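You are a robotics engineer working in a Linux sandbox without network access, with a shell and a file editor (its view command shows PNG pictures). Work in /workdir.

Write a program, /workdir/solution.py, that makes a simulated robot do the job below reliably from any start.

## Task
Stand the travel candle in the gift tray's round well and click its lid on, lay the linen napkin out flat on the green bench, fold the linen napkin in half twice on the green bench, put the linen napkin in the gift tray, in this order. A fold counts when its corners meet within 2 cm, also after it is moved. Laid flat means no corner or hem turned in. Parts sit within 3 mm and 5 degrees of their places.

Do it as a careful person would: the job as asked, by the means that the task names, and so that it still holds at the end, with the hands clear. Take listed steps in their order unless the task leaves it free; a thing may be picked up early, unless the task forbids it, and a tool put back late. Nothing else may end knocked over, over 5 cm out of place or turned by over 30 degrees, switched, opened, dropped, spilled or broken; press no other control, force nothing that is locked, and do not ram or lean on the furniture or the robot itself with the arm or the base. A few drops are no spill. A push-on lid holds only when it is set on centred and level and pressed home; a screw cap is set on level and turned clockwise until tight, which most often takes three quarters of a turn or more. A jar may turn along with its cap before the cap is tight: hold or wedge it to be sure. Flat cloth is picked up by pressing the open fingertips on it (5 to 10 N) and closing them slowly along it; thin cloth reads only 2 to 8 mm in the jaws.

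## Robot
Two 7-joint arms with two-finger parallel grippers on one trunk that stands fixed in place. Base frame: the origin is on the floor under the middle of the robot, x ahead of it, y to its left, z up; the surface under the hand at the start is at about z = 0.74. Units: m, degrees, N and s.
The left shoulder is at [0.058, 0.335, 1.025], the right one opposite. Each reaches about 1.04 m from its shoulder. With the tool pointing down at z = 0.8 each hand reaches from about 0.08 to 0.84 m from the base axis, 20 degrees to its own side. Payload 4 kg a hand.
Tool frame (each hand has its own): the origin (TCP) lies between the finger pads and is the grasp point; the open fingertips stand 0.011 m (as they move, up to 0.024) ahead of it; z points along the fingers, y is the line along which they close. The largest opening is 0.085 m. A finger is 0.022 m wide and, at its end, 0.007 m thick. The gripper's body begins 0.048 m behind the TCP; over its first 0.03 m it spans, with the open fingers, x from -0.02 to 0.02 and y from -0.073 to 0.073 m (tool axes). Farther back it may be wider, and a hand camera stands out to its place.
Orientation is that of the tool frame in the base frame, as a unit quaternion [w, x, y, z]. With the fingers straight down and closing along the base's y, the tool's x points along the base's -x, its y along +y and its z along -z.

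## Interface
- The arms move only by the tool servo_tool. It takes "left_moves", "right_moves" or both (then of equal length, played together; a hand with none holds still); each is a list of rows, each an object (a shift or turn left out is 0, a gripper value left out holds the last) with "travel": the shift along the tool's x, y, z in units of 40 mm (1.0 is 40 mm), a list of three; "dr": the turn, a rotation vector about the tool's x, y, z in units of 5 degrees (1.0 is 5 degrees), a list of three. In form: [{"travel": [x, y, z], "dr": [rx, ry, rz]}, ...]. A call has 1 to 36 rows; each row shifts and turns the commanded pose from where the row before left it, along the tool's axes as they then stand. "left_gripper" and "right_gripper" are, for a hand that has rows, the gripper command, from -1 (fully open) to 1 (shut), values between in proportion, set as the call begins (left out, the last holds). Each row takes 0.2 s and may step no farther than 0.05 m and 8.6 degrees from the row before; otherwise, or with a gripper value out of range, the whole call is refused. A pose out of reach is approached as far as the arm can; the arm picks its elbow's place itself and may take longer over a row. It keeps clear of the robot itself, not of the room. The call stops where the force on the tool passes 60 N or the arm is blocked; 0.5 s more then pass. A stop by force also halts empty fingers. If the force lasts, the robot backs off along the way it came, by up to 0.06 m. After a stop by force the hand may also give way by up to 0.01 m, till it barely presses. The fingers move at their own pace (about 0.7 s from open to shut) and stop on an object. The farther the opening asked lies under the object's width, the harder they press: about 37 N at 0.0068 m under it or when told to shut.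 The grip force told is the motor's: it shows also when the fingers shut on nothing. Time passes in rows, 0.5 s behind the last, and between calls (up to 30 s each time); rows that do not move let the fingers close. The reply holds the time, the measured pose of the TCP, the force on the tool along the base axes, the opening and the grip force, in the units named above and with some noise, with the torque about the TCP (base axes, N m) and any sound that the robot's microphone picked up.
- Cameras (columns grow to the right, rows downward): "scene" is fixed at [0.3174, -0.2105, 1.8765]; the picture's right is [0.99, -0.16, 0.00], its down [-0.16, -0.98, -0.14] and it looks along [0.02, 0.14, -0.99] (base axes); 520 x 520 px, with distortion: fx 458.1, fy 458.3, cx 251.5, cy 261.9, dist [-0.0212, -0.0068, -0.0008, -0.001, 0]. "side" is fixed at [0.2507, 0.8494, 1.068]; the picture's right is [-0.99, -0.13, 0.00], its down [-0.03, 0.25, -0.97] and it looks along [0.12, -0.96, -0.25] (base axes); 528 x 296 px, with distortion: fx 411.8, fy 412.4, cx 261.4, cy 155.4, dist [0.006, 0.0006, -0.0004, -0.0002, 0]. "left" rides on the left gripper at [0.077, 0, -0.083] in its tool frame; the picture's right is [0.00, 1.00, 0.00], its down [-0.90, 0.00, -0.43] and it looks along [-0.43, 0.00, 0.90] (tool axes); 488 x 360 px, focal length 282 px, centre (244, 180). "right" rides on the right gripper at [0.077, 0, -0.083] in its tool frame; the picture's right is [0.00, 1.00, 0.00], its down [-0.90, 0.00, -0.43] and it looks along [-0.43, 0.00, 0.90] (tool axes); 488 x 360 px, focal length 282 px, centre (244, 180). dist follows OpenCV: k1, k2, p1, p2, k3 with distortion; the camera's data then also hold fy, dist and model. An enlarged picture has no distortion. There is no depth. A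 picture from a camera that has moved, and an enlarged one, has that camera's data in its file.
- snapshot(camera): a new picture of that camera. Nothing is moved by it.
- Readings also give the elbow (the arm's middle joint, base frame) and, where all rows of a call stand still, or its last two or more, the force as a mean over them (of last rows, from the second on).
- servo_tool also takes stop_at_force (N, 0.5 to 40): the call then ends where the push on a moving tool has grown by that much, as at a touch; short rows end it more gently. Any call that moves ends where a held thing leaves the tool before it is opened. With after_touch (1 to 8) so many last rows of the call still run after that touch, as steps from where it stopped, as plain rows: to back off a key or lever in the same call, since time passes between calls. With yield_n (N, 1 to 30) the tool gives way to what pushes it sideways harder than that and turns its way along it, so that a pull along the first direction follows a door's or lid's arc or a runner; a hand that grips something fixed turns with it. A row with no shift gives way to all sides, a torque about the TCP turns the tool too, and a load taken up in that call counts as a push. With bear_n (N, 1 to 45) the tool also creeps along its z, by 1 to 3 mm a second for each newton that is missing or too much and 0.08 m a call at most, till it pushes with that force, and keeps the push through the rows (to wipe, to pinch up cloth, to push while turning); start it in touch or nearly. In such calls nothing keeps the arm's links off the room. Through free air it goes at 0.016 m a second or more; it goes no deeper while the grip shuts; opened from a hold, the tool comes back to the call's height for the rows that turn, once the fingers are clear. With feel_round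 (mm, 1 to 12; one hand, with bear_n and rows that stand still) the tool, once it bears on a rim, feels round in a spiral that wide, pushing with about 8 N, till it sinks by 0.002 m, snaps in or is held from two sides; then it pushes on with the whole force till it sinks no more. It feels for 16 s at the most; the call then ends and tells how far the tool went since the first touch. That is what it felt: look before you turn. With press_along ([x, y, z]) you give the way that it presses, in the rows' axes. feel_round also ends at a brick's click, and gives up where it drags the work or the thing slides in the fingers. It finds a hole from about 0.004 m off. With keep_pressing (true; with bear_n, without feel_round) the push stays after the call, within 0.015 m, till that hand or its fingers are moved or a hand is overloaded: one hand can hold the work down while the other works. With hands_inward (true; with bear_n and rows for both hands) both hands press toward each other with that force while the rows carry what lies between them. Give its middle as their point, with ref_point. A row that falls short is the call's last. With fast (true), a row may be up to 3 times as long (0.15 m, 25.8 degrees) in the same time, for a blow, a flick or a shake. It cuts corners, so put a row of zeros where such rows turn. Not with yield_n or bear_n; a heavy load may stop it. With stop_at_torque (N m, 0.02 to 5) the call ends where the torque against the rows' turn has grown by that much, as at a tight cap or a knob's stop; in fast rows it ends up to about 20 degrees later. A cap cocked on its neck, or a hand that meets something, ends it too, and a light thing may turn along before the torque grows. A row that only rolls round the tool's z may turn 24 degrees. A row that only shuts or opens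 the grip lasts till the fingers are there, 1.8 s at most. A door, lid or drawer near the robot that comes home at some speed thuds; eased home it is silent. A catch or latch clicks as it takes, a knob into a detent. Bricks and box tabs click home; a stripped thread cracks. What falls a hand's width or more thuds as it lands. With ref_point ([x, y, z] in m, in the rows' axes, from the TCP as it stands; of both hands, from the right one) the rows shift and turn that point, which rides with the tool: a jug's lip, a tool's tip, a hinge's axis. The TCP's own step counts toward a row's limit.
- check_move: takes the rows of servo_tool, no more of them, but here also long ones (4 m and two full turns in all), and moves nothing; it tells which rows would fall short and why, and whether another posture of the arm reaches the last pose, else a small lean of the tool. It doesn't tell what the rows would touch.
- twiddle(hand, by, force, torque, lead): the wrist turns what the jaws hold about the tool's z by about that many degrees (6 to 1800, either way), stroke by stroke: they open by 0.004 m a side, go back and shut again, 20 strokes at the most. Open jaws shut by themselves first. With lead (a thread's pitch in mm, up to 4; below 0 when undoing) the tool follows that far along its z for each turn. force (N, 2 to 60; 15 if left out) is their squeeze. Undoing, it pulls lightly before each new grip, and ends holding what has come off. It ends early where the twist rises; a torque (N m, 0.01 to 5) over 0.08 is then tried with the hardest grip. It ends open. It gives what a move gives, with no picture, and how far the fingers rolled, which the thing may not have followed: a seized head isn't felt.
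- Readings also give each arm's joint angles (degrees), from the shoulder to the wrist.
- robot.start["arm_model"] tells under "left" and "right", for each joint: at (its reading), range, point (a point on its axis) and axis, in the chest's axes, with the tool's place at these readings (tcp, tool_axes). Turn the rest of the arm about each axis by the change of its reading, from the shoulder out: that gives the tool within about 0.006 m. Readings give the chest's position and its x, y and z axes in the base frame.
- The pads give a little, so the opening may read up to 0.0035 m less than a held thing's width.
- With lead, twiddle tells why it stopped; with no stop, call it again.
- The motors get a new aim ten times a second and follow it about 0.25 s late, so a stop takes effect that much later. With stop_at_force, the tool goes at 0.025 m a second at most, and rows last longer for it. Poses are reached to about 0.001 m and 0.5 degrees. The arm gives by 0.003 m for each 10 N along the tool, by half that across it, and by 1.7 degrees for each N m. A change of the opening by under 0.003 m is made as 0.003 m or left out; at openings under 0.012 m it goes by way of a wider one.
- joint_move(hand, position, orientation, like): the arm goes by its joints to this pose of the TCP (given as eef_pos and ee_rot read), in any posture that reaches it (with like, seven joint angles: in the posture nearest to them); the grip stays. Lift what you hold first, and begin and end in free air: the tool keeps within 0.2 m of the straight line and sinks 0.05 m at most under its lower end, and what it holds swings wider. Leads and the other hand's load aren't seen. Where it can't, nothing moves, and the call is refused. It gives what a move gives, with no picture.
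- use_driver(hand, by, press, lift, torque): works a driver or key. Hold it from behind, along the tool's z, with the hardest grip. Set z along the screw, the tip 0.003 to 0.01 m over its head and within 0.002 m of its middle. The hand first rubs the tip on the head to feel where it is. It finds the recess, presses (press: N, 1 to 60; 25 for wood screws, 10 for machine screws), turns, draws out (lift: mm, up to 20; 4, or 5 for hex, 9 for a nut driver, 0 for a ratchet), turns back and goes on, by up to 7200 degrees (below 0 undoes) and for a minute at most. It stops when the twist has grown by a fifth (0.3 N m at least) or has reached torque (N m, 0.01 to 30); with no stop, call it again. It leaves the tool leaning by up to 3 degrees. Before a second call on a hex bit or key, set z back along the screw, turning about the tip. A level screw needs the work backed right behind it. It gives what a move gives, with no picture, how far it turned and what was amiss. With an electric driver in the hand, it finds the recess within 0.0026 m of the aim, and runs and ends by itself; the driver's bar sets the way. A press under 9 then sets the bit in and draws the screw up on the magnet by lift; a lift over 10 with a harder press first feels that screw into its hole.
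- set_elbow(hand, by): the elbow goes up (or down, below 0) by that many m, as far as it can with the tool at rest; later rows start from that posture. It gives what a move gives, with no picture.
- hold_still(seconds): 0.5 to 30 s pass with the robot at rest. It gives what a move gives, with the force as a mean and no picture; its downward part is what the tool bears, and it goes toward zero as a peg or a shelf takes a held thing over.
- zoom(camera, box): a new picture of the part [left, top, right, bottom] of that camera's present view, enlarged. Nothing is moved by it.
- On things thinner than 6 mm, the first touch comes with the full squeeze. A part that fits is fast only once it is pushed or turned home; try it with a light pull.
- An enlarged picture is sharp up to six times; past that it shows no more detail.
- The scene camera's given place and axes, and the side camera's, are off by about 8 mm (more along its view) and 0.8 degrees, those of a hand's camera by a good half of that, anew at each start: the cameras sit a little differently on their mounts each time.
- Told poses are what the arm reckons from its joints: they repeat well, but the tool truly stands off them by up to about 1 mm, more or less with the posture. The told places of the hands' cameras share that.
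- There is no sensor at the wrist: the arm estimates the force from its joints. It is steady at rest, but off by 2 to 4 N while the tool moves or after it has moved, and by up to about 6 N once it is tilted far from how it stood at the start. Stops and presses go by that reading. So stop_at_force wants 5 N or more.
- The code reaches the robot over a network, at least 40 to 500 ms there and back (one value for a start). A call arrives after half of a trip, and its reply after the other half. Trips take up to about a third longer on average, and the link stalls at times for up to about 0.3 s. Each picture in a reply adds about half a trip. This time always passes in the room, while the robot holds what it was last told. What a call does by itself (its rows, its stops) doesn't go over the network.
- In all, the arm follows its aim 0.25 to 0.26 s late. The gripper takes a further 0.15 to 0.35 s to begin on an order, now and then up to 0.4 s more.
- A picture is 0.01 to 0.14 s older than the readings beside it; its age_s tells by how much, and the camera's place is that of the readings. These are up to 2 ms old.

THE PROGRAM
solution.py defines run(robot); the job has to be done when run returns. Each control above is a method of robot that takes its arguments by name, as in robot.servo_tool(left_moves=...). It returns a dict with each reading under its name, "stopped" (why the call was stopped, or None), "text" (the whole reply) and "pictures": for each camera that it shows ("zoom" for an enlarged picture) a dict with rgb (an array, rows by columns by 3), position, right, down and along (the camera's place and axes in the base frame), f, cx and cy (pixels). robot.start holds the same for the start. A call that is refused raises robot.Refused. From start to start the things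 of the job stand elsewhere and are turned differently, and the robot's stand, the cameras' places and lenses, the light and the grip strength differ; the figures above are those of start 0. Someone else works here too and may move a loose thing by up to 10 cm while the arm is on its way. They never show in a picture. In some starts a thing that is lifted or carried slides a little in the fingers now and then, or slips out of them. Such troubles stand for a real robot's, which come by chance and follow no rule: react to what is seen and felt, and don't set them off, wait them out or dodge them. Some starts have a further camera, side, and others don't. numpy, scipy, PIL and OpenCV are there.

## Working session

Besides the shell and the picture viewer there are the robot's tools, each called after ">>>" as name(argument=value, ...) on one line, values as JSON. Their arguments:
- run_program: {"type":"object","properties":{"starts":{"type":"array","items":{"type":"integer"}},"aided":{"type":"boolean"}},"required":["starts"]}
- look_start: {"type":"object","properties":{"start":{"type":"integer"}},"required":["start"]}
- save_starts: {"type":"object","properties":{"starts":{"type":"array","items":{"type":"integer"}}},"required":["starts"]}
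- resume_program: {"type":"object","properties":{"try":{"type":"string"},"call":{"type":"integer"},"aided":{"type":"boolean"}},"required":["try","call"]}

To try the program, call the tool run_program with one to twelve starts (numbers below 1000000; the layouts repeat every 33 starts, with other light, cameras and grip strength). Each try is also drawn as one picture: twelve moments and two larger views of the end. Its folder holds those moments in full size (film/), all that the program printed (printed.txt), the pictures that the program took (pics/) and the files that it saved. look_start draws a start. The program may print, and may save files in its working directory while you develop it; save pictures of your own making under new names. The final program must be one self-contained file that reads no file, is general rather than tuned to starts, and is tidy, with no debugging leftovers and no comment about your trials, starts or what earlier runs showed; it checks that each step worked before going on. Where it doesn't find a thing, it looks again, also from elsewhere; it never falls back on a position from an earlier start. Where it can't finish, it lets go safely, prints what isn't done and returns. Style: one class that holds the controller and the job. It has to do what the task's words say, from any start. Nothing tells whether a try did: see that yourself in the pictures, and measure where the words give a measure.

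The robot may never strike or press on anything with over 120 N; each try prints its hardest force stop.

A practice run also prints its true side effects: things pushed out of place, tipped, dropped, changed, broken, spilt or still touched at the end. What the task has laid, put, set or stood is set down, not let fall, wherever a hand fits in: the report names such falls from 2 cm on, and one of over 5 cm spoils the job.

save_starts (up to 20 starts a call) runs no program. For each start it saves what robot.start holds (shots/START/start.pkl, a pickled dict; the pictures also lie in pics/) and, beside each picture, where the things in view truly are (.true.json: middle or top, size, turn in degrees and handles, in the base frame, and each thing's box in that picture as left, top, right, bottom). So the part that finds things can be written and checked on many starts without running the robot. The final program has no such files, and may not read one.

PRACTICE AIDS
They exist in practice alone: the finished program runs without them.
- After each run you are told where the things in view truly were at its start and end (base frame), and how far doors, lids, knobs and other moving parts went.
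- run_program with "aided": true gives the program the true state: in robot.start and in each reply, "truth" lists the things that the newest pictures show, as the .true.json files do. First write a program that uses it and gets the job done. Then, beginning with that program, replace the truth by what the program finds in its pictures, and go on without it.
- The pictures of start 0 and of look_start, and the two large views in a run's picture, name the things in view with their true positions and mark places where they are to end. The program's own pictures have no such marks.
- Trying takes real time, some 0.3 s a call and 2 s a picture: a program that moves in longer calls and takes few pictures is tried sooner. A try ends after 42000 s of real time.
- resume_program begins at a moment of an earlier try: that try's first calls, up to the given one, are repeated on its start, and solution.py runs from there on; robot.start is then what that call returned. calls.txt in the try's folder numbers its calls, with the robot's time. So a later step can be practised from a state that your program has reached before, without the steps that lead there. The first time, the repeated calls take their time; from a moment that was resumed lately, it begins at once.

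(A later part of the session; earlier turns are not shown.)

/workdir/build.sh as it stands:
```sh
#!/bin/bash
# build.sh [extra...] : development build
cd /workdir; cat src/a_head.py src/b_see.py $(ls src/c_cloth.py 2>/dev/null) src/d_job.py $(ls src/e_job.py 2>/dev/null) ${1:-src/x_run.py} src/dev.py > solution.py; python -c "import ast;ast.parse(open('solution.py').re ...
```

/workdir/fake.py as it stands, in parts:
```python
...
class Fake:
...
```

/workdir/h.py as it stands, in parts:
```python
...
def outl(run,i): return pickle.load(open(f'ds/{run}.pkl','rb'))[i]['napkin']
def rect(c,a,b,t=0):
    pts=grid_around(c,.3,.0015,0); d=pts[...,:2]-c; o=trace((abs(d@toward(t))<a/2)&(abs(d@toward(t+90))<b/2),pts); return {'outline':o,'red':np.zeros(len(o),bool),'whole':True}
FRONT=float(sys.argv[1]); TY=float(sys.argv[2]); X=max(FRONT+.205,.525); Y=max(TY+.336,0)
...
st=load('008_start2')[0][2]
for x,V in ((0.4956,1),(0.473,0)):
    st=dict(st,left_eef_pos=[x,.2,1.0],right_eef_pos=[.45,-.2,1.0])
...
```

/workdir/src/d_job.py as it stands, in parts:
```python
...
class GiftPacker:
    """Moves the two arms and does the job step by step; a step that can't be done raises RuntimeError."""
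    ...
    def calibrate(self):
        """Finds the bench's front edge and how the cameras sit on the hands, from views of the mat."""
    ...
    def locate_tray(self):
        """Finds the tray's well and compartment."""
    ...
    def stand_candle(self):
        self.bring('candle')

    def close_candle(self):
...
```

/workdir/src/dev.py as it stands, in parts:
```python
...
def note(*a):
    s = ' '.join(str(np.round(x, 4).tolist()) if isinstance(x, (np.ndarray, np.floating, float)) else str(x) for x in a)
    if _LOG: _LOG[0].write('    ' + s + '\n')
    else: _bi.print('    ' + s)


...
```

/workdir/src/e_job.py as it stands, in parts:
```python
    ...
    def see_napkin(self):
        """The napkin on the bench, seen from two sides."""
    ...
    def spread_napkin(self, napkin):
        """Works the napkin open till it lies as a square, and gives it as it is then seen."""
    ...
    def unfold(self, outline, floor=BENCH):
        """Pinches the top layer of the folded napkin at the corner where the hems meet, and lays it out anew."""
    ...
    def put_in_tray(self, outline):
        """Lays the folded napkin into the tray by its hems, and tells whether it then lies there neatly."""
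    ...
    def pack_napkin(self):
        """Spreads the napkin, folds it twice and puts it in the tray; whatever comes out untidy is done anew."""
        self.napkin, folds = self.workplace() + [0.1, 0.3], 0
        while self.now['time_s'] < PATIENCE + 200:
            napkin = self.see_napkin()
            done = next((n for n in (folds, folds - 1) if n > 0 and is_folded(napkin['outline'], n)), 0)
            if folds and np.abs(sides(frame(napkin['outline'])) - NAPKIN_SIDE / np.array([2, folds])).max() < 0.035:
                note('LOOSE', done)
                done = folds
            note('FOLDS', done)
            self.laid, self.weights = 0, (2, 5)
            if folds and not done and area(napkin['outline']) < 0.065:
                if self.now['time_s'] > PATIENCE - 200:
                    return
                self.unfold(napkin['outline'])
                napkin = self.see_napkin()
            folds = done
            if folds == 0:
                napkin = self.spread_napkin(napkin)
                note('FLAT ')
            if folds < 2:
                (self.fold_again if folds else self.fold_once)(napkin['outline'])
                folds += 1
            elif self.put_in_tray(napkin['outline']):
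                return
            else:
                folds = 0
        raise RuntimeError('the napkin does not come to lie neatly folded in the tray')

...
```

```bash
cd /workdir; python - <<'E'
s=open('src/e_job.py').read()
old=s[s.index("            note('FOLDS', done)"):s.index("        raise RuntimeError('the napkin does not come to lie neatly")]
new='''            note('FOLDS', done)
            if folds and not done and not self.laid:
                if self.now['time_s'] > PATIENCE - 200:
                    return
                self.unfold(napkin['outline'])
                napkin = self.see_napkin()
            folds = done
            if folds == 0:
                napkin = self.spread_napkin(napkin)
                note('FLAT ')
            self.laid, self.weights = 0, (2, 5)
            if folds < 2:
                (self.fold_again if folds else self.fold_once)(napkin['outline'])
                folds += 1
            elif self.put_in_tray(napkin['outline']):
                return
'''
s=s.replace(old,new)
open('src/e_job.py','w').write(s)
E
cat > src/x_cloth7.py <<'E'


PATIENCE = 800
# start: classic, bite, tilt, hang
PLAN = {0.4353: (1, .024, 1.1, 1), 0.4464: (1, .030, 1.1, 0), 0.4232: (1, .024, 1.3, 0), 0.4693: (1, .030, 1.3, 1),
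        0.444: (1, .027, 1.1, 1), 0.4962: (1, .024, 1.1, 0),
        0.5208: (0, .024, 1.1, 1), 0.5195: (0, .030, 1.1, 1), 0.5181: (0, .024, 1.3, 0), 0.5386: (0, .030, 1.3, 0),
        0.5009: (0, .027, 1.1, 0), 0.5104: (0, .024, 1.3, 1)}


def run(robot):
    job = GiftPacker(robot)
    job.classic, job.bite, job.tilt, job.hang = PLAN.get(robot.start['left_eef_pos'][0], PLAN[0.4353])
    job.repeat = True
    job.calibrate()
    note('mount', job.mount, 'front', job.front)
    job.locate_tray()
    job.stand_candle()
    job.close_candle()
    robot.parts = False
    note('VARIANT', job.classic, job.bite, job.tilt, job.hang, 'tray', job.tray, job.tray_axis)
    job.pack_napkin()
E
./build.sh src/x_cloth7.py
python - <<'E'
s=open('/workdir/h.py').read()
a=s.index('for x,V in'); s=s[:a]+'''for x,V in ((0.4353,int(sys.argv[3])==1),(0.5181,int(sys.argv[3])==0)):
    st=dict(st,left_eef_pos=[x,.2,1.0],right_eef_pos=[.45,-.2,1.0]); print('=====',x)
    seq=([outl('008_start28',0),outl('012_start27',2)] if not V else [])+[outl('013_start5',7),outl('013_start5',7),outl('013_start5',7),rect((X,Y),.336,.336),rect((X+.085 if x<.5 else max(FRONT+.115,.48),Y),.168,.336,3),rect((X+.085 if x<.5 else max(FRONT+.115,.48),Y-.085),.17,.17,3)]
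    try: G['_run'](Fake(st))
    except IndexError: print('end')
'''
open('/workdir/h.py','w').write(s)
E
python h.py 0.33 -0.36 1 | cut -c1-220
```

```text
===== 0.4353
    mount {'left': array([0., 0., 0., 0., 0., 0.]), 'right': array([0., 0., 0., 0., 0., 0.])} front 0.33
    VARIANT 1 0.024 1.1 1 tray [0.521, -0.36] [-1.0, 0.0]
    FOLDS 0
    DRAW -1
{'left': 2, 'right': 2, 'leftG': 1.0, 'rightG': 1.0} [  0.414   0.11    0.798 265.      0.      0.   ] [   0.425   -0.179    0.798 -265.       0.      -0.   ] gap 0.165
{'left': 4, 'right': 4} [  0.414   0.11    0.768 265.      0.      0.   ] [   0.425   -0.179    0.768 -265.       0.      -0.   ] gap 0.165
{'left': 6, 'right': 6, 'bear_n': 6} [  0.414   0.11    0.768 265.      0.      0.   ] [   0.425   -0.179    0.768 -265.       0.      -0.   ] gap 0.165
{'left': 7, 'right': 7, 'bear_n': 6} [  0.373   0.114   0.768 265.      0.      0.   ] [   0.383   -0.183    0.768 -265.       0.      -0.   ] gap 0.173
{'left': 3, 'right': 3} [  0.373   0.114   0.89  265.      0.      0.   ] [   0.383   -0.183    0.89  -265.       0.      -0.   ] gap 0.173
{'left': 5} [  0.45    0.273   1.    265.      0.      0.   ] gap 0.350
    IRON right 0.0094
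{'right': 3, 'rightG': 1.0} [   0.434   -0.184    0.8   -265.       0.      -0.   ] gap 0.350
{'right': 7} [   0.412   -0.198    0.77  -265.       0.      -0.   ] gap 0.366
{'right': 4, 'bear_n': 5} [   0.412   -0.198    0.77  -265.       0.      -0.   ] gap 0.366
{'right': 1} [   0.412   -0.198    0.81  -265.       0.      -0.   ] gap 0.365
    IRON right 0.0294
{'right': 6, 'rightG': 1.0} [   0.683   -0.139    0.8   -265.       0.      -0.   ] gap 0.357
{'right': 11} [   0.733   -0.182    0.77  -265.       0.      -0.   ] gap 0.401
{'right': 4, 'bear_n': 5} [   0.733   -0.182    0.77  -265.       0.      -0.   ] gap 0.401
{'right': 1} [   0.733   -0.182    0.81  -265.       0.      -0.   ] gap 0.400
{'right': 9} [   0.45    -0.327    1.    -265.      -0.       0.   ] gap 0.476
    IRON left 0.0212
{'left': 6, 'leftG': 1.0} [  0.44    0.103   0.8   265.      0.      0.   ] gap 0.324
{'left': 9} [  0.397   0.128   0.77  265.      0.      0.   ] gap 0.353
{'left': 4, 'bear_n': 5} [  0.397   0.128   0.77  265.      0.      0.   ] gap 0.353
{'left': 1} [  0.397   0.128   0.81  265.      0.      0.   ] gap 0.352
    CHOICE 5.1719 4.4767 (1, np.True_)
    FLIP 0
{'left': 2} [  0.397   0.128   0.89  265.      0.      0.   ] gap 0.348
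{'left': 2, 'right': 2, 'leftG': -0.08, 'rightG': -0.08} [ 0.691  0.136  0.807 93.032  0.    -0.   ] [   0.706   -0.136    0.807 -266.968    0.      -0.   ] gap 0.123
{'left': 2, 'right': 2} [ 0.691  0.136  0.773 93.032  0.    -0.   ] [   0.706   -0.136    0.773 -266.968    0.      -0.   ] gap 0.123
{'left': 1, 'right': 1} [ 0.691  0.136  0.767 93.032  0.    -0.   ] [   0.706   -0.136    0.767 -266.968    0.      -0.   ] gap 0.123
{'left': 6, 'right': 6, 'bear_n': 8} [ 0.691  0.136  0.767 93.032  0.    -0.   ] [   0.706   -0.136    0.767 -266.968    0.      -0.   ] gap 0.123
{'left': 2, 'right': 2, 'bear_n': 8, 'leftG': 1.0, 'rightG': 1.0} [ 0.691  0.136  0.767 93.032  0.    -0.   ] [   0.706   -0.136    0.767 -266.968    0.      -0.   ] gap 0.123
{'left': 1, 'right': 1} [ 0.691  0.136  0.767 93.032  0.    -0.   ] [   0.706   -0.136    0.767 -266.968    0.      -0.   ] gap 0.123
    W 0.004 0.004
{'left': 11, 'right': 11} [ 0.575  0.131  1.144 89.911  0.    -0.   ] [   0.575   -0.131    1.144 -270.089   -0.       0.   ] gap 0.112
{'left': 36, 'right': 36, 'stop_at_force': 5} [ 0.575  0.156  1.145 89.911  0.    -0.   ] [   0.575   -0.156    1.145 -270.089   -0.       0.   ] gap 0.163
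{'left': 19, 'right': 19, 'stop_at_force': 5} [ 0.575  0.17   1.145 89.911  0.    -0.   ] [   0.575   -0.17     1.145 -270.089   -0.       0.   ] gap 0.190
    half 0.1674
{'left': 7, 'right': 7} [ 0.794  0.172  1.088 89.911 27.339 -6.049] [   0.794   -0.168    1.088 -270.089   27.302    6.213] gap 0.210
{'left': 17, 'right': 17} [ 0.405  0.17   0.79  89.911 -0.     0.   ] [   0.405   -0.165    0.79  -270.089   -0.       0.   ] gap 0.184
{'left': 5, 'right': 5} [ 0.415  0.17   0.766 89.911 -0.     0.   ] [   0.415   -0.165    0.766 -270.089   -0.       0.   ] gap 0.184
{'left': 4, 'right': 4, 'bear_n': 6} [ 0.415  0.17   0.766 89.911 -0.     0.   ] [   0.415   -0.165    0.766 -270.089   -0.       0.   ] gap 0.184
{'left': 4, 'right': 4, 'bear_n': 6, 'leftG': -0.08, 'rightG': -0.08} [ 0.403  0.17   0.766 89.911 -0.     0.   ] [   0.403   -0.165    0.766 -270.089   -0.       0.   ] gap 0.184
{'left': 4, 'right': 4, 'bear_n': 6} [ 0.385  0.174  0.766 89.911 -0.     0.   ] [   0.385   -0.169    0.766 -270.089   -0.       0.   ] gap 0.192
{'left': 1, 'right': 1, 'leftG': -0.08, 'rightG': -0.08} [ 0.385  0.174  0.766 89.911 -0.     0.   ] [   0.385   -0.169    0.766 -270.089   -0.       0.   ] gap 0.192
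{'left': 3, 'right': 3} [ 0.385  0.174  0.89  89.911 -0.     0.   ] [   0.385   -0.169    0.89  -270.089   -0.       0.   ] gap 0.192
    FLAT 
{'left': 4, 'right': 4, 'leftG': 0.22, 'rightG': 0.22} [  0.374   0.124   0.809 270.      1.1     0.   ] [   0.374   -0.126    0.809 -270.       1.1      0.   ] gap 0.126
{'left': 2, 'right': 2} [  0.374   0.124   0.781 270.      1.1     0.   ] [   0.374   -0.126    0.781 -270.       1.1      0.   ] gap 0.126
{'left': 3, 'right': 3} [  0.374   0.124   0.77  270.      1.1     0.   ] [   0.374   -0.126    0.77  -270.       1.1      0.   ] gap 0.126
{'left': 7, 'right': 7, 'bear_n': 8} [  0.374   0.124   0.77  270.      1.1     0.   ] [   0.374   -0.126    0.77  -270.       1.1      0.   ] gap 0.126
{'left': 2, 'right': 2, 'bear_n': 8, 'leftG': 0.41, 'rightG': 0.41} [  0.378   0.124   0.77  270.      1.1     0.   ] [   0.378   -0.126    0.77  -270.       1.1      0.   ] gap 0.126
{'left': 2, 'right': 2, 'bear_n': 8, 'leftG': 0.58, 'rightG': 0.58} [  0.381   0.124   0.77  270.      1.1     0.   ] [   0.381   -0.126    0.77  -270.       1.1      0.   ] gap 0.126
{'left': 2, 'right': 2, 'bear_n': 8, 'leftG': 1.0, 'rightG': 1.0} [  0.386   0.124   0.77  270.      1.1     0.   ] [   0.386   -0.126    0.77  -270.       1.1      0.   ] gap 0.126
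{'left': 1, 'right': 1} [  0.386   0.124   0.77  270.      1.1     0.   ] [   0.386   -0.126    0.77  -270.       1.1      0.   ] gap 0.126
    W scoop 0.004 0.004
{'left': 9, 'right': 9} [  0.562   0.124   0.864 270.     -0.      0.   ] [   0.562   -0.126    0.864 -270.      -0.       0.   ] gap 0.126
{'left': 8, 'right': 8} [  0.679   0.124   0.772 270.     -0.      0.   ] [   0.679   -0.126    0.772 -270.      -0.       0.   ] gap 0.126
{'left': 5, 'right': 5, 'bear_n': 5} [  0.679   0.124   0.772 270.     -0.      0.   ] [   0.679   -0.126    0.772 -270.      -0.       0.   ] gap 0.126
{'left': 2, 'right': 2, 'bear_n': 5, 'leftG': 0.58, 'rightG': 0.58} [  0.686   0.124   0.772 270.     -0.      0.   ] [   0.686   -0.126    0.772 -270.      -0.       0.   ] gap 0.126
{'left': 5, 'right': 5} [  0.698   0.124   0.778 270.     -0.      0.   ] [   0.698   -0.126    0.778 -270.      -0.       0.   ] gap 0.126
{'left': 3, 'right': 3} [  0.698   0.124   0.89  270.     -0.      0.   ] [   0.698   -0.126    0.89  -270.      -0.       0.   ] gap 0.126
    LOOSE 1
    FOLDS 1
{'left': 2, 'leftG': 0.22} [  0.626   0.162   0.809 183.012   0.116  -2.197] gap 0.519
{'left': 2} [  0.626   0.162   0.781 183.012   0.116  -2.197] gap 0.517
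{'left': 3} [  0.626   0.162   0.77  183.012   0.116  -2.197] gap 0.516
{'left': 7, 'bear_n': 8} [  0.626   0.162   0.77  183.012   0.116  -2.197] gap 0.516
{'left': 2, 'bear_n': 8, 'leftG': 0.41} [  0.627   0.158   0.77  183.012   0.116  -2.197] gap 0.513
{'left': 2, 'bear_n': 8, 'leftG': 0.58} [  0.627   0.154   0.77  183.012   0.116  -2.197] gap 0.510
{'left': 2, 'bear_n': 8, 'leftG': 1.0} [  0.627   0.149   0.77  183.012   0.116  -2.197] gap 0.506
{'left': 1} [  0.627   0.149   0.77  183.012   0.116  -2.197] gap 0.506
    W scoop 0.004
{'left': 9} [  0.636  -0.027   0.864 183.012   0.      0.   ] gap 0.348
{'left': 8} [  0.64   -0.141   0.773 183.012   6.964  -5.701] gap 0.252
{'left': 5, 'bear_n': 5} [  0.64   -0.141   0.773 183.012   6.964  -5.701] gap 0.252
{'left': 2, 'bear_n': 5, 'leftG': 0.58} [  0.64   -0.148   0.773 183.012   6.964  -5.701] gap 0.246
{'left': 5} [  0.641  -0.16    0.778 183.012   6.964  -5.701] gap 0.235
{'left': 3} [  0.641  -0.16    0.89  183.012  10.668  -9.066] gap 0.251
    LOOSE 2
    FOLDS 2
{'right': 1, 'rightG': -1.0} [   0.524   -0.36     1.    -180.      10.       0.   ] gap 0.573
{'right': 2, 'rightG': 0.22} [   0.624   -0.164    0.809 -176.987   -0.231    4.394] gap 0.532
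{'right': 2} [   0.624   -0.164    0.781 -176.987   -0.231    4.394] gap 0.529
{'right': 3} [   0.624   -0.164    0.77  -176.987   -0.231    4.394] gap 0.528
{'right': 7, 'bear_n': 8} [   0.624   -0.164    0.77  -176.987   -0.231    4.394] gap 0.528
{'right': 2, 'bear_n': 8, 'rightG': 0.41} [   0.624   -0.16     0.77  -176.987   -0.231    4.394] gap 0.524
{'right': 2, 'bear_n': 8, 'rightG': 0.58} [   0.624   -0.156    0.77  -176.987   -0.231    4.394] gap 0.521
{'right': 2, 'bear_n': 8, 'rightG': 1.0} [   0.624   -0.151    0.77  -176.987   -0.231    4.394] gap 0.517
{'right': 1} [   0.624   -0.151    0.77  -176.987   -0.231    4.394] gap 0.517
    W scoop 0.004
{'right': 14} [   0.617   -0.02     0.964 -176.987   -0.      -0.   ] gap 0.374
{'right': 18} [   0.554   -0.29     0.93  -180.      -0.      -0.   ] gap 0.568
{'right': 12} [   0.554   -0.418    0.778 -180.      -0.      -0.   ] gap 0.656
{'right': 5, 'bear_n': 5} [   0.554   -0.418    0.778 -180.      -0.      -0.   ] gap 0.656
{'right': 2, 'bear_n': 5, 'rightG': 0.58} [   0.554   -0.424    0.778 -180.      -0.      -0.   ] gap 0.660
{'right': 5} [   0.554   -0.436    0.782 -180.      -0.      -0.   ] gap 0.666
{'right': 3} [   0.554   -0.436    0.89  -180.      -0.      -0.   ] gap 0.640
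{'right': 1, 'rightG': -1.0} [   0.524   -0.36     1.    -180.      10.       0.   ] gap 0.573
{'right': 2, 'rightG': -0.08} [   0.61    -0.416    0.814 -135.       0.       0.   ] gap 0.656
{'right': 2} [   0.61    -0.416    0.78  -135.       0.       0.   ] gap 0.663
{'right': 1} [   0.61    -0.416    0.774 -135.       0.       0.   ] gap 0.664
{'right': 6, 'bear_n': 8} [   0.61    -0.416    0.774 -135.       0.       0.   ] gap 0.664
{'right': 2, 'bear_n': 8, 'rightG': 1.0} [   0.61    -0.416    0.774 -135.       0.       0.   ] gap 0.664
{'right': 1} [   0.61    -0.416    0.774 -135.       0.       0.   ] gap 0.664
    W 0.004
{'right': 23} [   0.28     0.       1.144 -135.       0.       0.   ] gap 0.247
{'right': 1} [   0.28    -0.       1.174 -135.       0.       0.   ] gap 0.239
{'right': 22} [   0.787   -0.003    0.792 -135.      18.207    8.276] gap 0.433
{'right': 3} [   0.778   -0.003    0.778 -135.      16.348    7.533] gap 0.429
{'right': 1, 'rightG': -0.08} [   0.778   -0.003    0.778 -135.      16.348    7.533] gap 0.429
{'right': 3} [   0.778   -0.003    0.89  -135.      17.256    7.952] gap 0.435
end
===== 0.5181
    mount {'left': array([0., 0., 0., 0., 0., 0.]), 'right': array([0., 0., 0., 0., 0., 0.])} front 0.33
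    VARIANT 0 0.024 1.3 0 tray [0.521, -0.36] [-1.0, 0.0]
    FOLDS 0
    CHOICE 1.6868 -0.5132 None
    LAY 0
    W 0.004
    CHOICE 3.651 2.9013 (-1, np.True_)
    LAY 0
    W 0.004 0.004
    half 0.1422
    DRAW 1
    IRON right 0.0094
    IRON right 0.0294
    IRON left 0.0212
    CHOICE 4.4959 3.5407 (-1, np.False_)
    FLIP 0
    W 0.004 0.004
    half 0.1778
    FLAT 
    W 0.004 0.004
    LOOSE 1
    FOLDS 1
    W scoop 0.004
    LOOSE 2
    FOLDS 2
    W scoop 0.004
    W 0.004
end
```

>>> run_program(starts=[10,11,12,13,14,15,16,17,18,19,20,21], aided=true)

```text
start 10: the program ran to its end; ended at 812 s after 300 calls; force stops 0; side effects: none; picture: runs/014_start10/film.png
truly, at the start (base frame, m): travel candle middle [0.526, 0.217, 0.76], turned 51.0 degrees; travel candle lid middle [0.473, -0.074, 0.746], turned 43.0 degrees; linen napkin middle [0.704, 0.079, 0.765], its own corners [[0.615, 0.118, 0.763], [0.635, 0.014, 0.741], [0.651, 0.006, 0.741], [0.826, 0.136, 0.741]], 21% lying open; green bench top [0.694, -0.2, 0.74], turned -90.0 degrees; gift tray top [0.582, -0.535, 0.745], turned -90.0 degrees; gift tray middle [0.549, -0.535, 0.752], turned -90.0 degrees
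truly, at the end (base frame, m): travel candle middle [0.438, -0.536, 0.768], turned 33.0 degrees; travel candle lid middle [0.438, -0.536, 0.784], turned -13.0 degrees; linen napkin middle [0.638, 0.017, 0.746], its own corners [[0.494, -0.136, 0.745], [0.514, 0.178, 0.76], [0.787, 0.098, 0.741], [0.738, -0.16, 0.741]], 73% lying open; green bench top [0.694, -0.2, 0.74], turned -90.0 degrees; gift tray top [0.581, -0.535, 0.745], turned -90.0 degrees
  File "solution.py", line 1380, in run
    _run(r)
    ~~~~^^^
  File "solution.py", line 1313, in run
    job.pack_napkin()
    ~~~~~~~~~~~~~~~^^
  File "solution.py", line 1268, in pack_napkin
    napkin = self.spread_napkin(napkin)
  File "solution.py", line 1098, in spread_napkin
    raise RuntimeError('the napkin does not come to lie flat')
RuntimeError: the napkin does not come to lie flat

start 11: the program ran to its end; ended at 822 s after 371 calls; force stops 0; side effects: none; picture: runs/014_start11/film.png
truly, at the start (base frame, m): travel candle middle [0.407, 0.175, 0.76], turned 5.0 degrees; travel candle lid middle [0.37, 0.056, 0.746], turned -171.0 degrees; linen napkin middle [0.612, 0.148, 0.76], its own corners [[0.503, 0.16, 0.741], [0.579, 0.078, 0.741], [0.593, 0.055, 0.744], [0.71, 0.26, 0.741]], 27% lying open; green bench top [0.644, -0.1, 0.74], turned -90.0 degrees; gift tray top [0.532, -0.435, 0.745], turned -90.0 degrees; gift tray middle [0.499, -0.435, 0.752], turned -90.0 degrees
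truly, at the end (base frame, m): travel candle middle [0.389, -0.436, 0.768], turned -36.0 degrees; travel candle lid middle [0.389, -0.436, 0.784], turned 144.0 degrees; linen napkin middle [0.566, 0.001, 0.741], its own corners [[0.728, -0.162, 0.746], [0.73, 0.169, 0.749], [0.398, 0.164, 0.741], [0.4, -0.166, 0.747]], 99% lying open; green bench top [0.644, -0.1, 0.74], turned -90.0 degrees; gift tray top [0.532, -0.435, 0.745], turned -90.0 degrees; gift tray middle [0.499, -0.435, 0.752], turned -90.0 degrees
  File "solution.py", line 1380, in run
    _run(r)
    ~~~~^^^
  File "solution.py", line 1313, in run
    job.pack_napkin()
    ~~~~~~~~~~~~~~~^^
  File "solution.py", line 1268, in pack_napkin
    napkin = self.spread_napkin(napkin)
  File "solution.py", line 1098, in spread_napkin
    raise RuntimeError('the napkin does not come to lie flat')
RuntimeError: the napkin does not come to lie flat

start 12: the program ran to its end; ended at 831 s after 370 calls; force stops 0; side effects: none; picture: runs/014_start12/film.png
truly, at the start (base frame, m): travel candle middle [0.268, 0.21, 0.76], turned 13.0 degrees; travel candle lid middle [0.429, 0.365, 0.746], turned 50.0 degrees; linen napkin middle [0.504, 0.223, 0.762], its own corners [[0.413, 0.261, 0.746], [0.471, 0.149, 0.741], [0.48, 0.164, 0.761], [0.593, 0.337, 0.741]], 21% lying open; green bench top [0.544, -0.05, 0.74], turned -90.0 degrees; gift tray top [0.432, -0.385, 0.745], turned -90.0 degrees; gift tray middle [0.399, -0.385, 0.752], turned -90.0 degrees; short pink pillar candle middle [0.802, 0.517, 0.775], turned -75.0 degrees
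truly, at the end (base frame, m): travel candle middle [0.286, -0.385, 0.768], turned -37.0 degrees; travel candle lid middle [0.286, -0.385, 0.785], turned 51.0 degrees; linen napkin middle [0.642, -0.058, 0.742], its own corners [[0.749, -0.216, 0.743], [0.722, 0.1, 0.742], [0.468, 0.096, 0.742], [0.506, -0.238, 0.744]], 84% lying open; green bench top [0.544, -0.05, 0.74], turned -90.0 degrees; gift tray top [0.431, -0.385, 0.745], turned -90.0 degrees; gift tray middle [0.398, -0.385, 0.752], turned -90.0 degrees
  File "solution.py", line 1380, in run
    _run(r)
    ~~~~^^^
  File "solution.py", line 1313, in run
    job.pack_napkin()
    ~~~~~~~~~~~~~~~^^
  File "solution.py", line 1268, in pack_napkin
    napkin = self.spread_napkin(napkin)
  File "solution.py", line 1098, in spread_napkin
    raise RuntimeError('the napkin does not come to lie flat')
RuntimeError: the napkin does not come to lie flat

start 13: the program ran to its end; ended at 812 s after 301 calls; force stops 0; side effects: none; picture: runs/014_start13/film.png
truly, at the start (base frame, m): travel candle middle [0.332, -0.015, 0.76], turned -84.0 degrees; travel candle lid middle [0.39, 0.228, 0.746], turned -68.0 degrees; linen napkin middle [0.552, 0.179, 0.763], its own corners [[0.451, 0.208, 0.75], [0.503, 0.11, 0.741], [0.517, 0.117, 0.741], [0.659, 0.268, 0.741]], 21% lying open; green bench top [0.594, -0.1, 0.74], turned -90.0 degrees; gift tray top [0.482, -0.435, 0.745], turned -90.0 degrees; gift tray middle [0.449, -0.435, 0.752], turned -90.0 degrees
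truly, at the end (base frame, m): travel candle middle [0.339, -0.435, 0.768], turned -129.0 degrees; travel candle lid middle [0.339, -0.435, 0.784], turned -126.0 degrees; linen napkin middle [0.697, -0.024, 0.747], its own corners [[0.682, 0.189, 0.741], [0.614, 0.001, 0.753], [0.764, -0.137, 0.75], [0.615, -0.019, 0.741]], 40% lying open; green bench top [0.594, -0.1, 0.74], turned -90.0 degrees; gift tray top [0.482, -0.435, 0.745], turned -90.0 degrees
  File "solution.py", line 1380, in run
    _run(r)
    ~~~~^^^
  File "solution.py", line 1313, in run
    job.pack_napkin()
    ~~~~~~~~~~~~~~~^^
  File "solution.py", line 1268, in pack_napkin
    napkin = self.spread_napkin(napkin)
  File "solution.py", line 1098, in spread_napkin
    raise RuntimeError('the napkin does not come to lie flat')
RuntimeError: the napkin does not come to lie flat

start 14: the program ran to its end; ended at 677 s after 274 calls; force stops 0; side effects: none; picture: runs/014_start14/film.png
truly, at the start (base frame, m): travel candle middle [0.587, 0.342, 0.76], turned 126.0 degrees; travel candle lid middle [0.499, 0.113, 0.746], turned 3.0 degrees; linen napkin middle [0.715, 0.258, 0.761], its own corners [[0.608, 0.264, 0.741], [0.689, 0.188, 0.741], [0.697, 0.175, 0.765], [0.797, 0.393, 0.741]], 26% lying open; green bench top [0.744, -0.05, 0.74], turned -90.0 degrees; gift tray top [0.632, -0.385, 0.745], turned -90.0 degrees; gift tray middle [0.599, -0.385, 0.752], turned -90.0 degrees
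truly, at the end (base frame, m): travel candle middle [0.489, -0.384, 0.768], turned 78.0 degrees; travel candle lid middle [0.489, -0.384, 0.784], turned -47.0 degrees; linen napkin middle [0.616, -0.016, 0.742], its own corners [[0.773, 0.149, 0.745], [0.454, 0.145, 0.741], [0.455, -0.178, 0.747], [0.783, -0.179, 0.741]], 95% lying open; green bench top [0.744, -0.05, 0.74], turned -90.0 degrees; gift tray top [0.632, -0.384, 0.745], turned -90.0 degrees; gift tray middle [0.599, -0.384, 0.752], turned -90.0 degrees

start 15: the program ran to its end; ended at 846 s after 374 calls; force stops 0; side effects: none; picture: runs/014_start15/film.png
truly, at the start (base frame, m): travel candle middle [0.354, 0.172, 0.76], turned -53.0 degrees; travel candle lid middle [0.352, -0.125, 0.746], turned 34.0 degrees; linen napkin middle [0.523, 0.15, 0.762], its own corners [[0.418, 0.174, 0.762], [0.484, 0.075, 0.741], [0.527, 0.095, 0.802], [0.578, 0.267, 0.746]], 22% lying open; green bench top [0.594, -0.2, 0.74], turned -90.0 degrees; gift tray top [0.482, -0.535, 0.745], turned -90.0 degrees; gift tray middle [0.449, -0.535, 0.752], turned -90.0 degrees
truly, at the end (base frame, m): travel candle middle [0.337, -0.537, 0.768], turned -105.0 degrees; travel candle lid middle [0.336, -0.537, 0.785], turned -15.0 degrees; linen napkin middle [0.483, 0.009, 0.743], its own corners [[0.34, -0.171, 0.743], [0.66, -0.133, 0.741], [0.615, 0.191, 0.749], [0.338, 0.162, 0.741]], 90% lying open; green bench top [0.594, -0.2, 0.74], turned -90.0 degrees; gift tray top [0.481, -0.535, 0.745], turned -90.0 degrees
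  File "solution.py", line 1380, in run
    _run(r)
    ~~~~^^^
  File "solution.py", line 1313, in run
    job.pack_napkin()
    ~~~~~~~~~~~~~~~^^
  File "solution.py", line 1268, in pack_napkin
    napkin = self.spread_napkin(napkin)
  File "solution.py", line 1098, in spread_napkin
    raise RuntimeError('the napkin does not come to lie flat')
RuntimeError: the napkin does not come to lie flat

start 16: the program ran to its end; ended at 687 s after 317 calls; force stops 0; side effects: none; picture: runs/014_start16/film.png
truly, at the start (base frame, m): travel candle middle [0.622, 0.247, 0.76], turned 171.0 degrees; travel candle lid middle [0.495, -0.01, 0.746], turned 18.0 degrees; linen napkin middle [0.701, 0.162, 0.763], its own corners [[0.622, 0.193, 0.748], [0.639, 0.092, 0.741], [0.672, 0.086, 0.741], [0.794, 0.272, 0.741]], 22% lying open; green bench top [0.744, -0.15, 0.74], turned -90.0 degrees; gift tray top [0.632, -0.485, 0.745], turned -90.0 degrees; gift tray middle [0.599, -0.485, 0.752], turned -90.0 degrees
truly, at the end (base frame, m): travel candle middle [0.489, -0.485, 0.768], turned 166.0 degrees; travel candle lid middle [0.489, -0.485, 0.784], turned -82.0 degrees; linen napkin middle [0.721, -0.06, 0.748], its own corners [[0.777, -0.165, 0.742], [0.834, 0.026, 0.741], [0.758, -0.168, 0.751], [0.74, -0.149, 0.743]], 30% lying open; green bench top [0.744, -0.15, 0.74], turned -90.0 degrees; gift tray top [0.632, -0.485, 0.745], turned -90.0 degrees; gift tray middle [0.599, -0.485, 0.752], turned -90.0 degrees

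start 17: the program ran to its end; ended at 807 s after 362 calls; force stops 0; side effects: none; picture: runs/014_start17/film.png
truly, at the start (base frame, m): travel candle middle [0.614, 0.073, 0.76], turned 70.0 degrees; travel candle lid middle [0.536, 0.257, 0.746], turned 24.0 degrees; linen napkin middle [0.681, 0.234, 0.761], its own corners [[0.563, 0.251, 0.748], [0.65, 0.167, 0.741], [0.732, 0.123, 0.742], [0.717, 0.365, 0.741]], 30% lying open; green bench top [0.744, -0.05, 0.74], turned -90.0 degrees; gift tray top [0.632, -0.385, 0.745], turned -90.0 degrees; gift tray middle [0.599, -0.385, 0.752], turned -90.0 degrees
truly, at the end (base frame, m): travel candle middle [0.488, -0.385, 0.768], turned 72.0 degrees; travel candle lid middle [0.488, -0.385, 0.784], turned 32.0 degrees; linen napkin middle [0.609, -0.015, 0.741], its own corners [[0.442, -0.182, 0.741], [0.759, -0.162, 0.741], [0.778, 0.15, 0.741], [0.445, 0.151, 0.744]], 99% lying open; green bench top [0.744, -0.05, 0.74], turned -90.0 degrees; gift tray top [0.632, -0.385, 0.745], turned -90.0 degrees; gift tray middle [0.599, -0.385, 0.752], turned -90.0 degrees
  File "solution.py", line 1380, in run
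    _run(r)
    ~~~~^^^
  File "solution.py", line 1313, in run
    job.pack_napkin()
    ~~~~~~~~~~~~~~~^^
  File "solution.py", line 1268, in pack_napkin
    napkin = self.spread_napkin(napkin)
  File "solution.py", line 1098, in spread_napkin
    raise RuntimeError('the napkin does not come to lie flat')
RuntimeError: the napkin does not come to lie flat

start 18: the program ran to its end; ended at 777 s after 352 calls; force stops 0; side effects: none; picture: runs/014_start18/film.png
truly, at the start (base frame, m): travel candle middle [0.52, 0.133, 0.76], turned -166.0 degrees; travel candle lid middle [0.502, 0.233, 0.746], turned 159.0 degrees; linen napkin middle [0.722, 0.222, 0.761], its own corners [[0.615, 0.237, 0.741], [0.693, 0.17, 0.741], [0.701, 0.15, 0.753], [0.803, 0.321, 0.741]], 24% lying open; green bench top [0.744, -0.05, 0.74], turned -90.0 degrees; gift tray top [0.632, -0.385, 0.745], turned -90.0 degrees; gift tray middle [0.599, -0.385, 0.752], turned -90.0 degrees
truly, at the end (base frame, m): travel candle middle [0.489, -0.384, 0.768], turned 145.0 degrees; travel candle lid middle [0.489, -0.384, 0.784], turned 166.0 degrees; linen napkin middle [0.603, -0.291, 0.751], its own corners [[0.695, -0.43, 0.756], [0.648, -0.186, 0.741], [0.651, -0.19, 0.741], [0.711, -0.438, 0.75]], 41% lying open; green bench top [0.744, -0.05, 0.74], turned -90.0 degrees; gift tray top [0.632, -0.385, 0.745], turned -90.0 degrees; gift tray middle [0.599, -0.385, 0.752], turned -90.0 degrees

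start 19: the program ran to its end; ended at 757 s after 352 calls; force stops 0; side effects: none; picture: runs/014_start19/film.png
truly, at the start (base frame, m): travel candle middle [0.488, -0.024, 0.76], turned 49.0 degrees; travel candle lid middle [0.428, 0.208, 0.746], turned 19.0 degrees; linen napkin middle [0.657, 0.157, 0.766], its own corners [[0.552, 0.185, 0.741], [0.63, 0.091, 0.741], [0.631, 0.096, 0.78], [0.747, 0.278, 0.741]], 27% lying open; green bench top [0.694, -0.1, 0.74], turned -90.0 degrees; gift tray top [0.582, -0.435, 0.745], turned -90.0 degrees; gift tray middle [0.549, -0.435, 0.752], turned -90.0 degrees
truly, at the end (base frame, m): travel candle middle [0.439, -0.435, 0.768], turned -1.0 degrees; travel candle lid middle [0.439, -0.435, 0.784], turned -32.0 degrees; linen napkin middle [0.5, -0.044, 0.746], its own corners [[0.568, -0.141, 0.741], [0.579, 0.041, 0.74], [0.547, -0.16, 0.743], [0.565, -0.124, 0.755]], 31% lying open; green bench top [0.694, -0.1, 0.74], turned -90.0 degrees; gift tray top [0.582, -0.435, 0.745], turned -90.0 degrees; gift tray middle [0.549, -0.435, 0.752], turned -90.0 degrees

start 20: the program ran to its end; ended at 745 s after 297 calls; force stops 0; side effects: none; picture: runs/014_start20/film.png
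truly, at the start (base frame, m): travel candle middle [0.395, 0.057, 0.76], turned 95.0 degrees; travel candle lid middle [0.473, 0.259, 0.746], turned 0.0 degrees; linen napkin middle [0.552, 0.188, 0.76], its own corners [[0.438, 0.191, 0.741], [0.528, 0.128, 0.741], [0.561, 0.106, 0.769], [0.612, 0.335, 0.741]], 28% lying open; green bench top [0.594, -0.15, 0.74], turned -90.0 degrees; gift tray top [0.482, -0.485, 0.745], turned -90.0 degrees; gift tray middle [0.449, -0.485, 0.752], turned -90.0 degrees
truly, at the end (base frame, m): travel candle middle [0.339, -0.484, 0.768], turned 45.0 degrees; travel candle lid middle [0.339, -0.484, 0.784], turned -78.0 degrees; linen napkin middle [0.597, -0.021, 0.746], its own corners [[0.688, -0.15, 0.771], [0.71, -0.168, 0.741], [0.708, 0.16, 0.741], [0.462, 0.03, 0.758]], 57% lying open; green bench top [0.594, -0.15, 0.74], turned -90.0 degrees; gift tray top [0.483, -0.485, 0.745], turned -90.0 degrees

start 21: the program ran to its end; ended at 777 s after 365 calls; force stops 0; side effects: none; picture: runs/014_start21/film.png
truly, at the start (base frame, m): travel candle middle [0.484, 0.259, 0.76], turned 43.0 degrees; travel candle lid middle [0.41, 0.0, 0.746], turned -78.0 degrees; linen napkin middle [0.599, 0.244, 0.763], its own corners [[0.503, 0.274, 0.74], [0.581, 0.182, 0.741], [0.602, 0.137, 0.742], [0.688, 0.362, 0.741]], 28% lying open; green bench top [0.694, -0.1, 0.74], turned -90.0 degrees; gift tray top [0.582, -0.435, 0.745], turned -90.0 degrees; gift tray middle [0.549, -0.435, 0.752], turned -90.0 degrees
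truly, at the end (base frame, m): travel candle middle [0.438, -0.433, 0.768], turned 43.0 degrees; travel candle lid middle [0.438, -0.433, 0.784], turned -127.0 degrees; linen napkin middle [0.501, -0.061, 0.745], its own corners [[0.571, -0.177, 0.741], [0.57, -0.17, 0.741], [0.621, 0.049, 0.748], [0.568, -0.146, 0.743]], 36% lying open; green bench top [0.694, -0.1, 0.74], turned -90.0 degrees; gift tray top [0.582, -0.434, 0.745], turned -90.0 degrees; gift tray middle [0.549, -0.434, 0.752], turned -90.0 degrees
```

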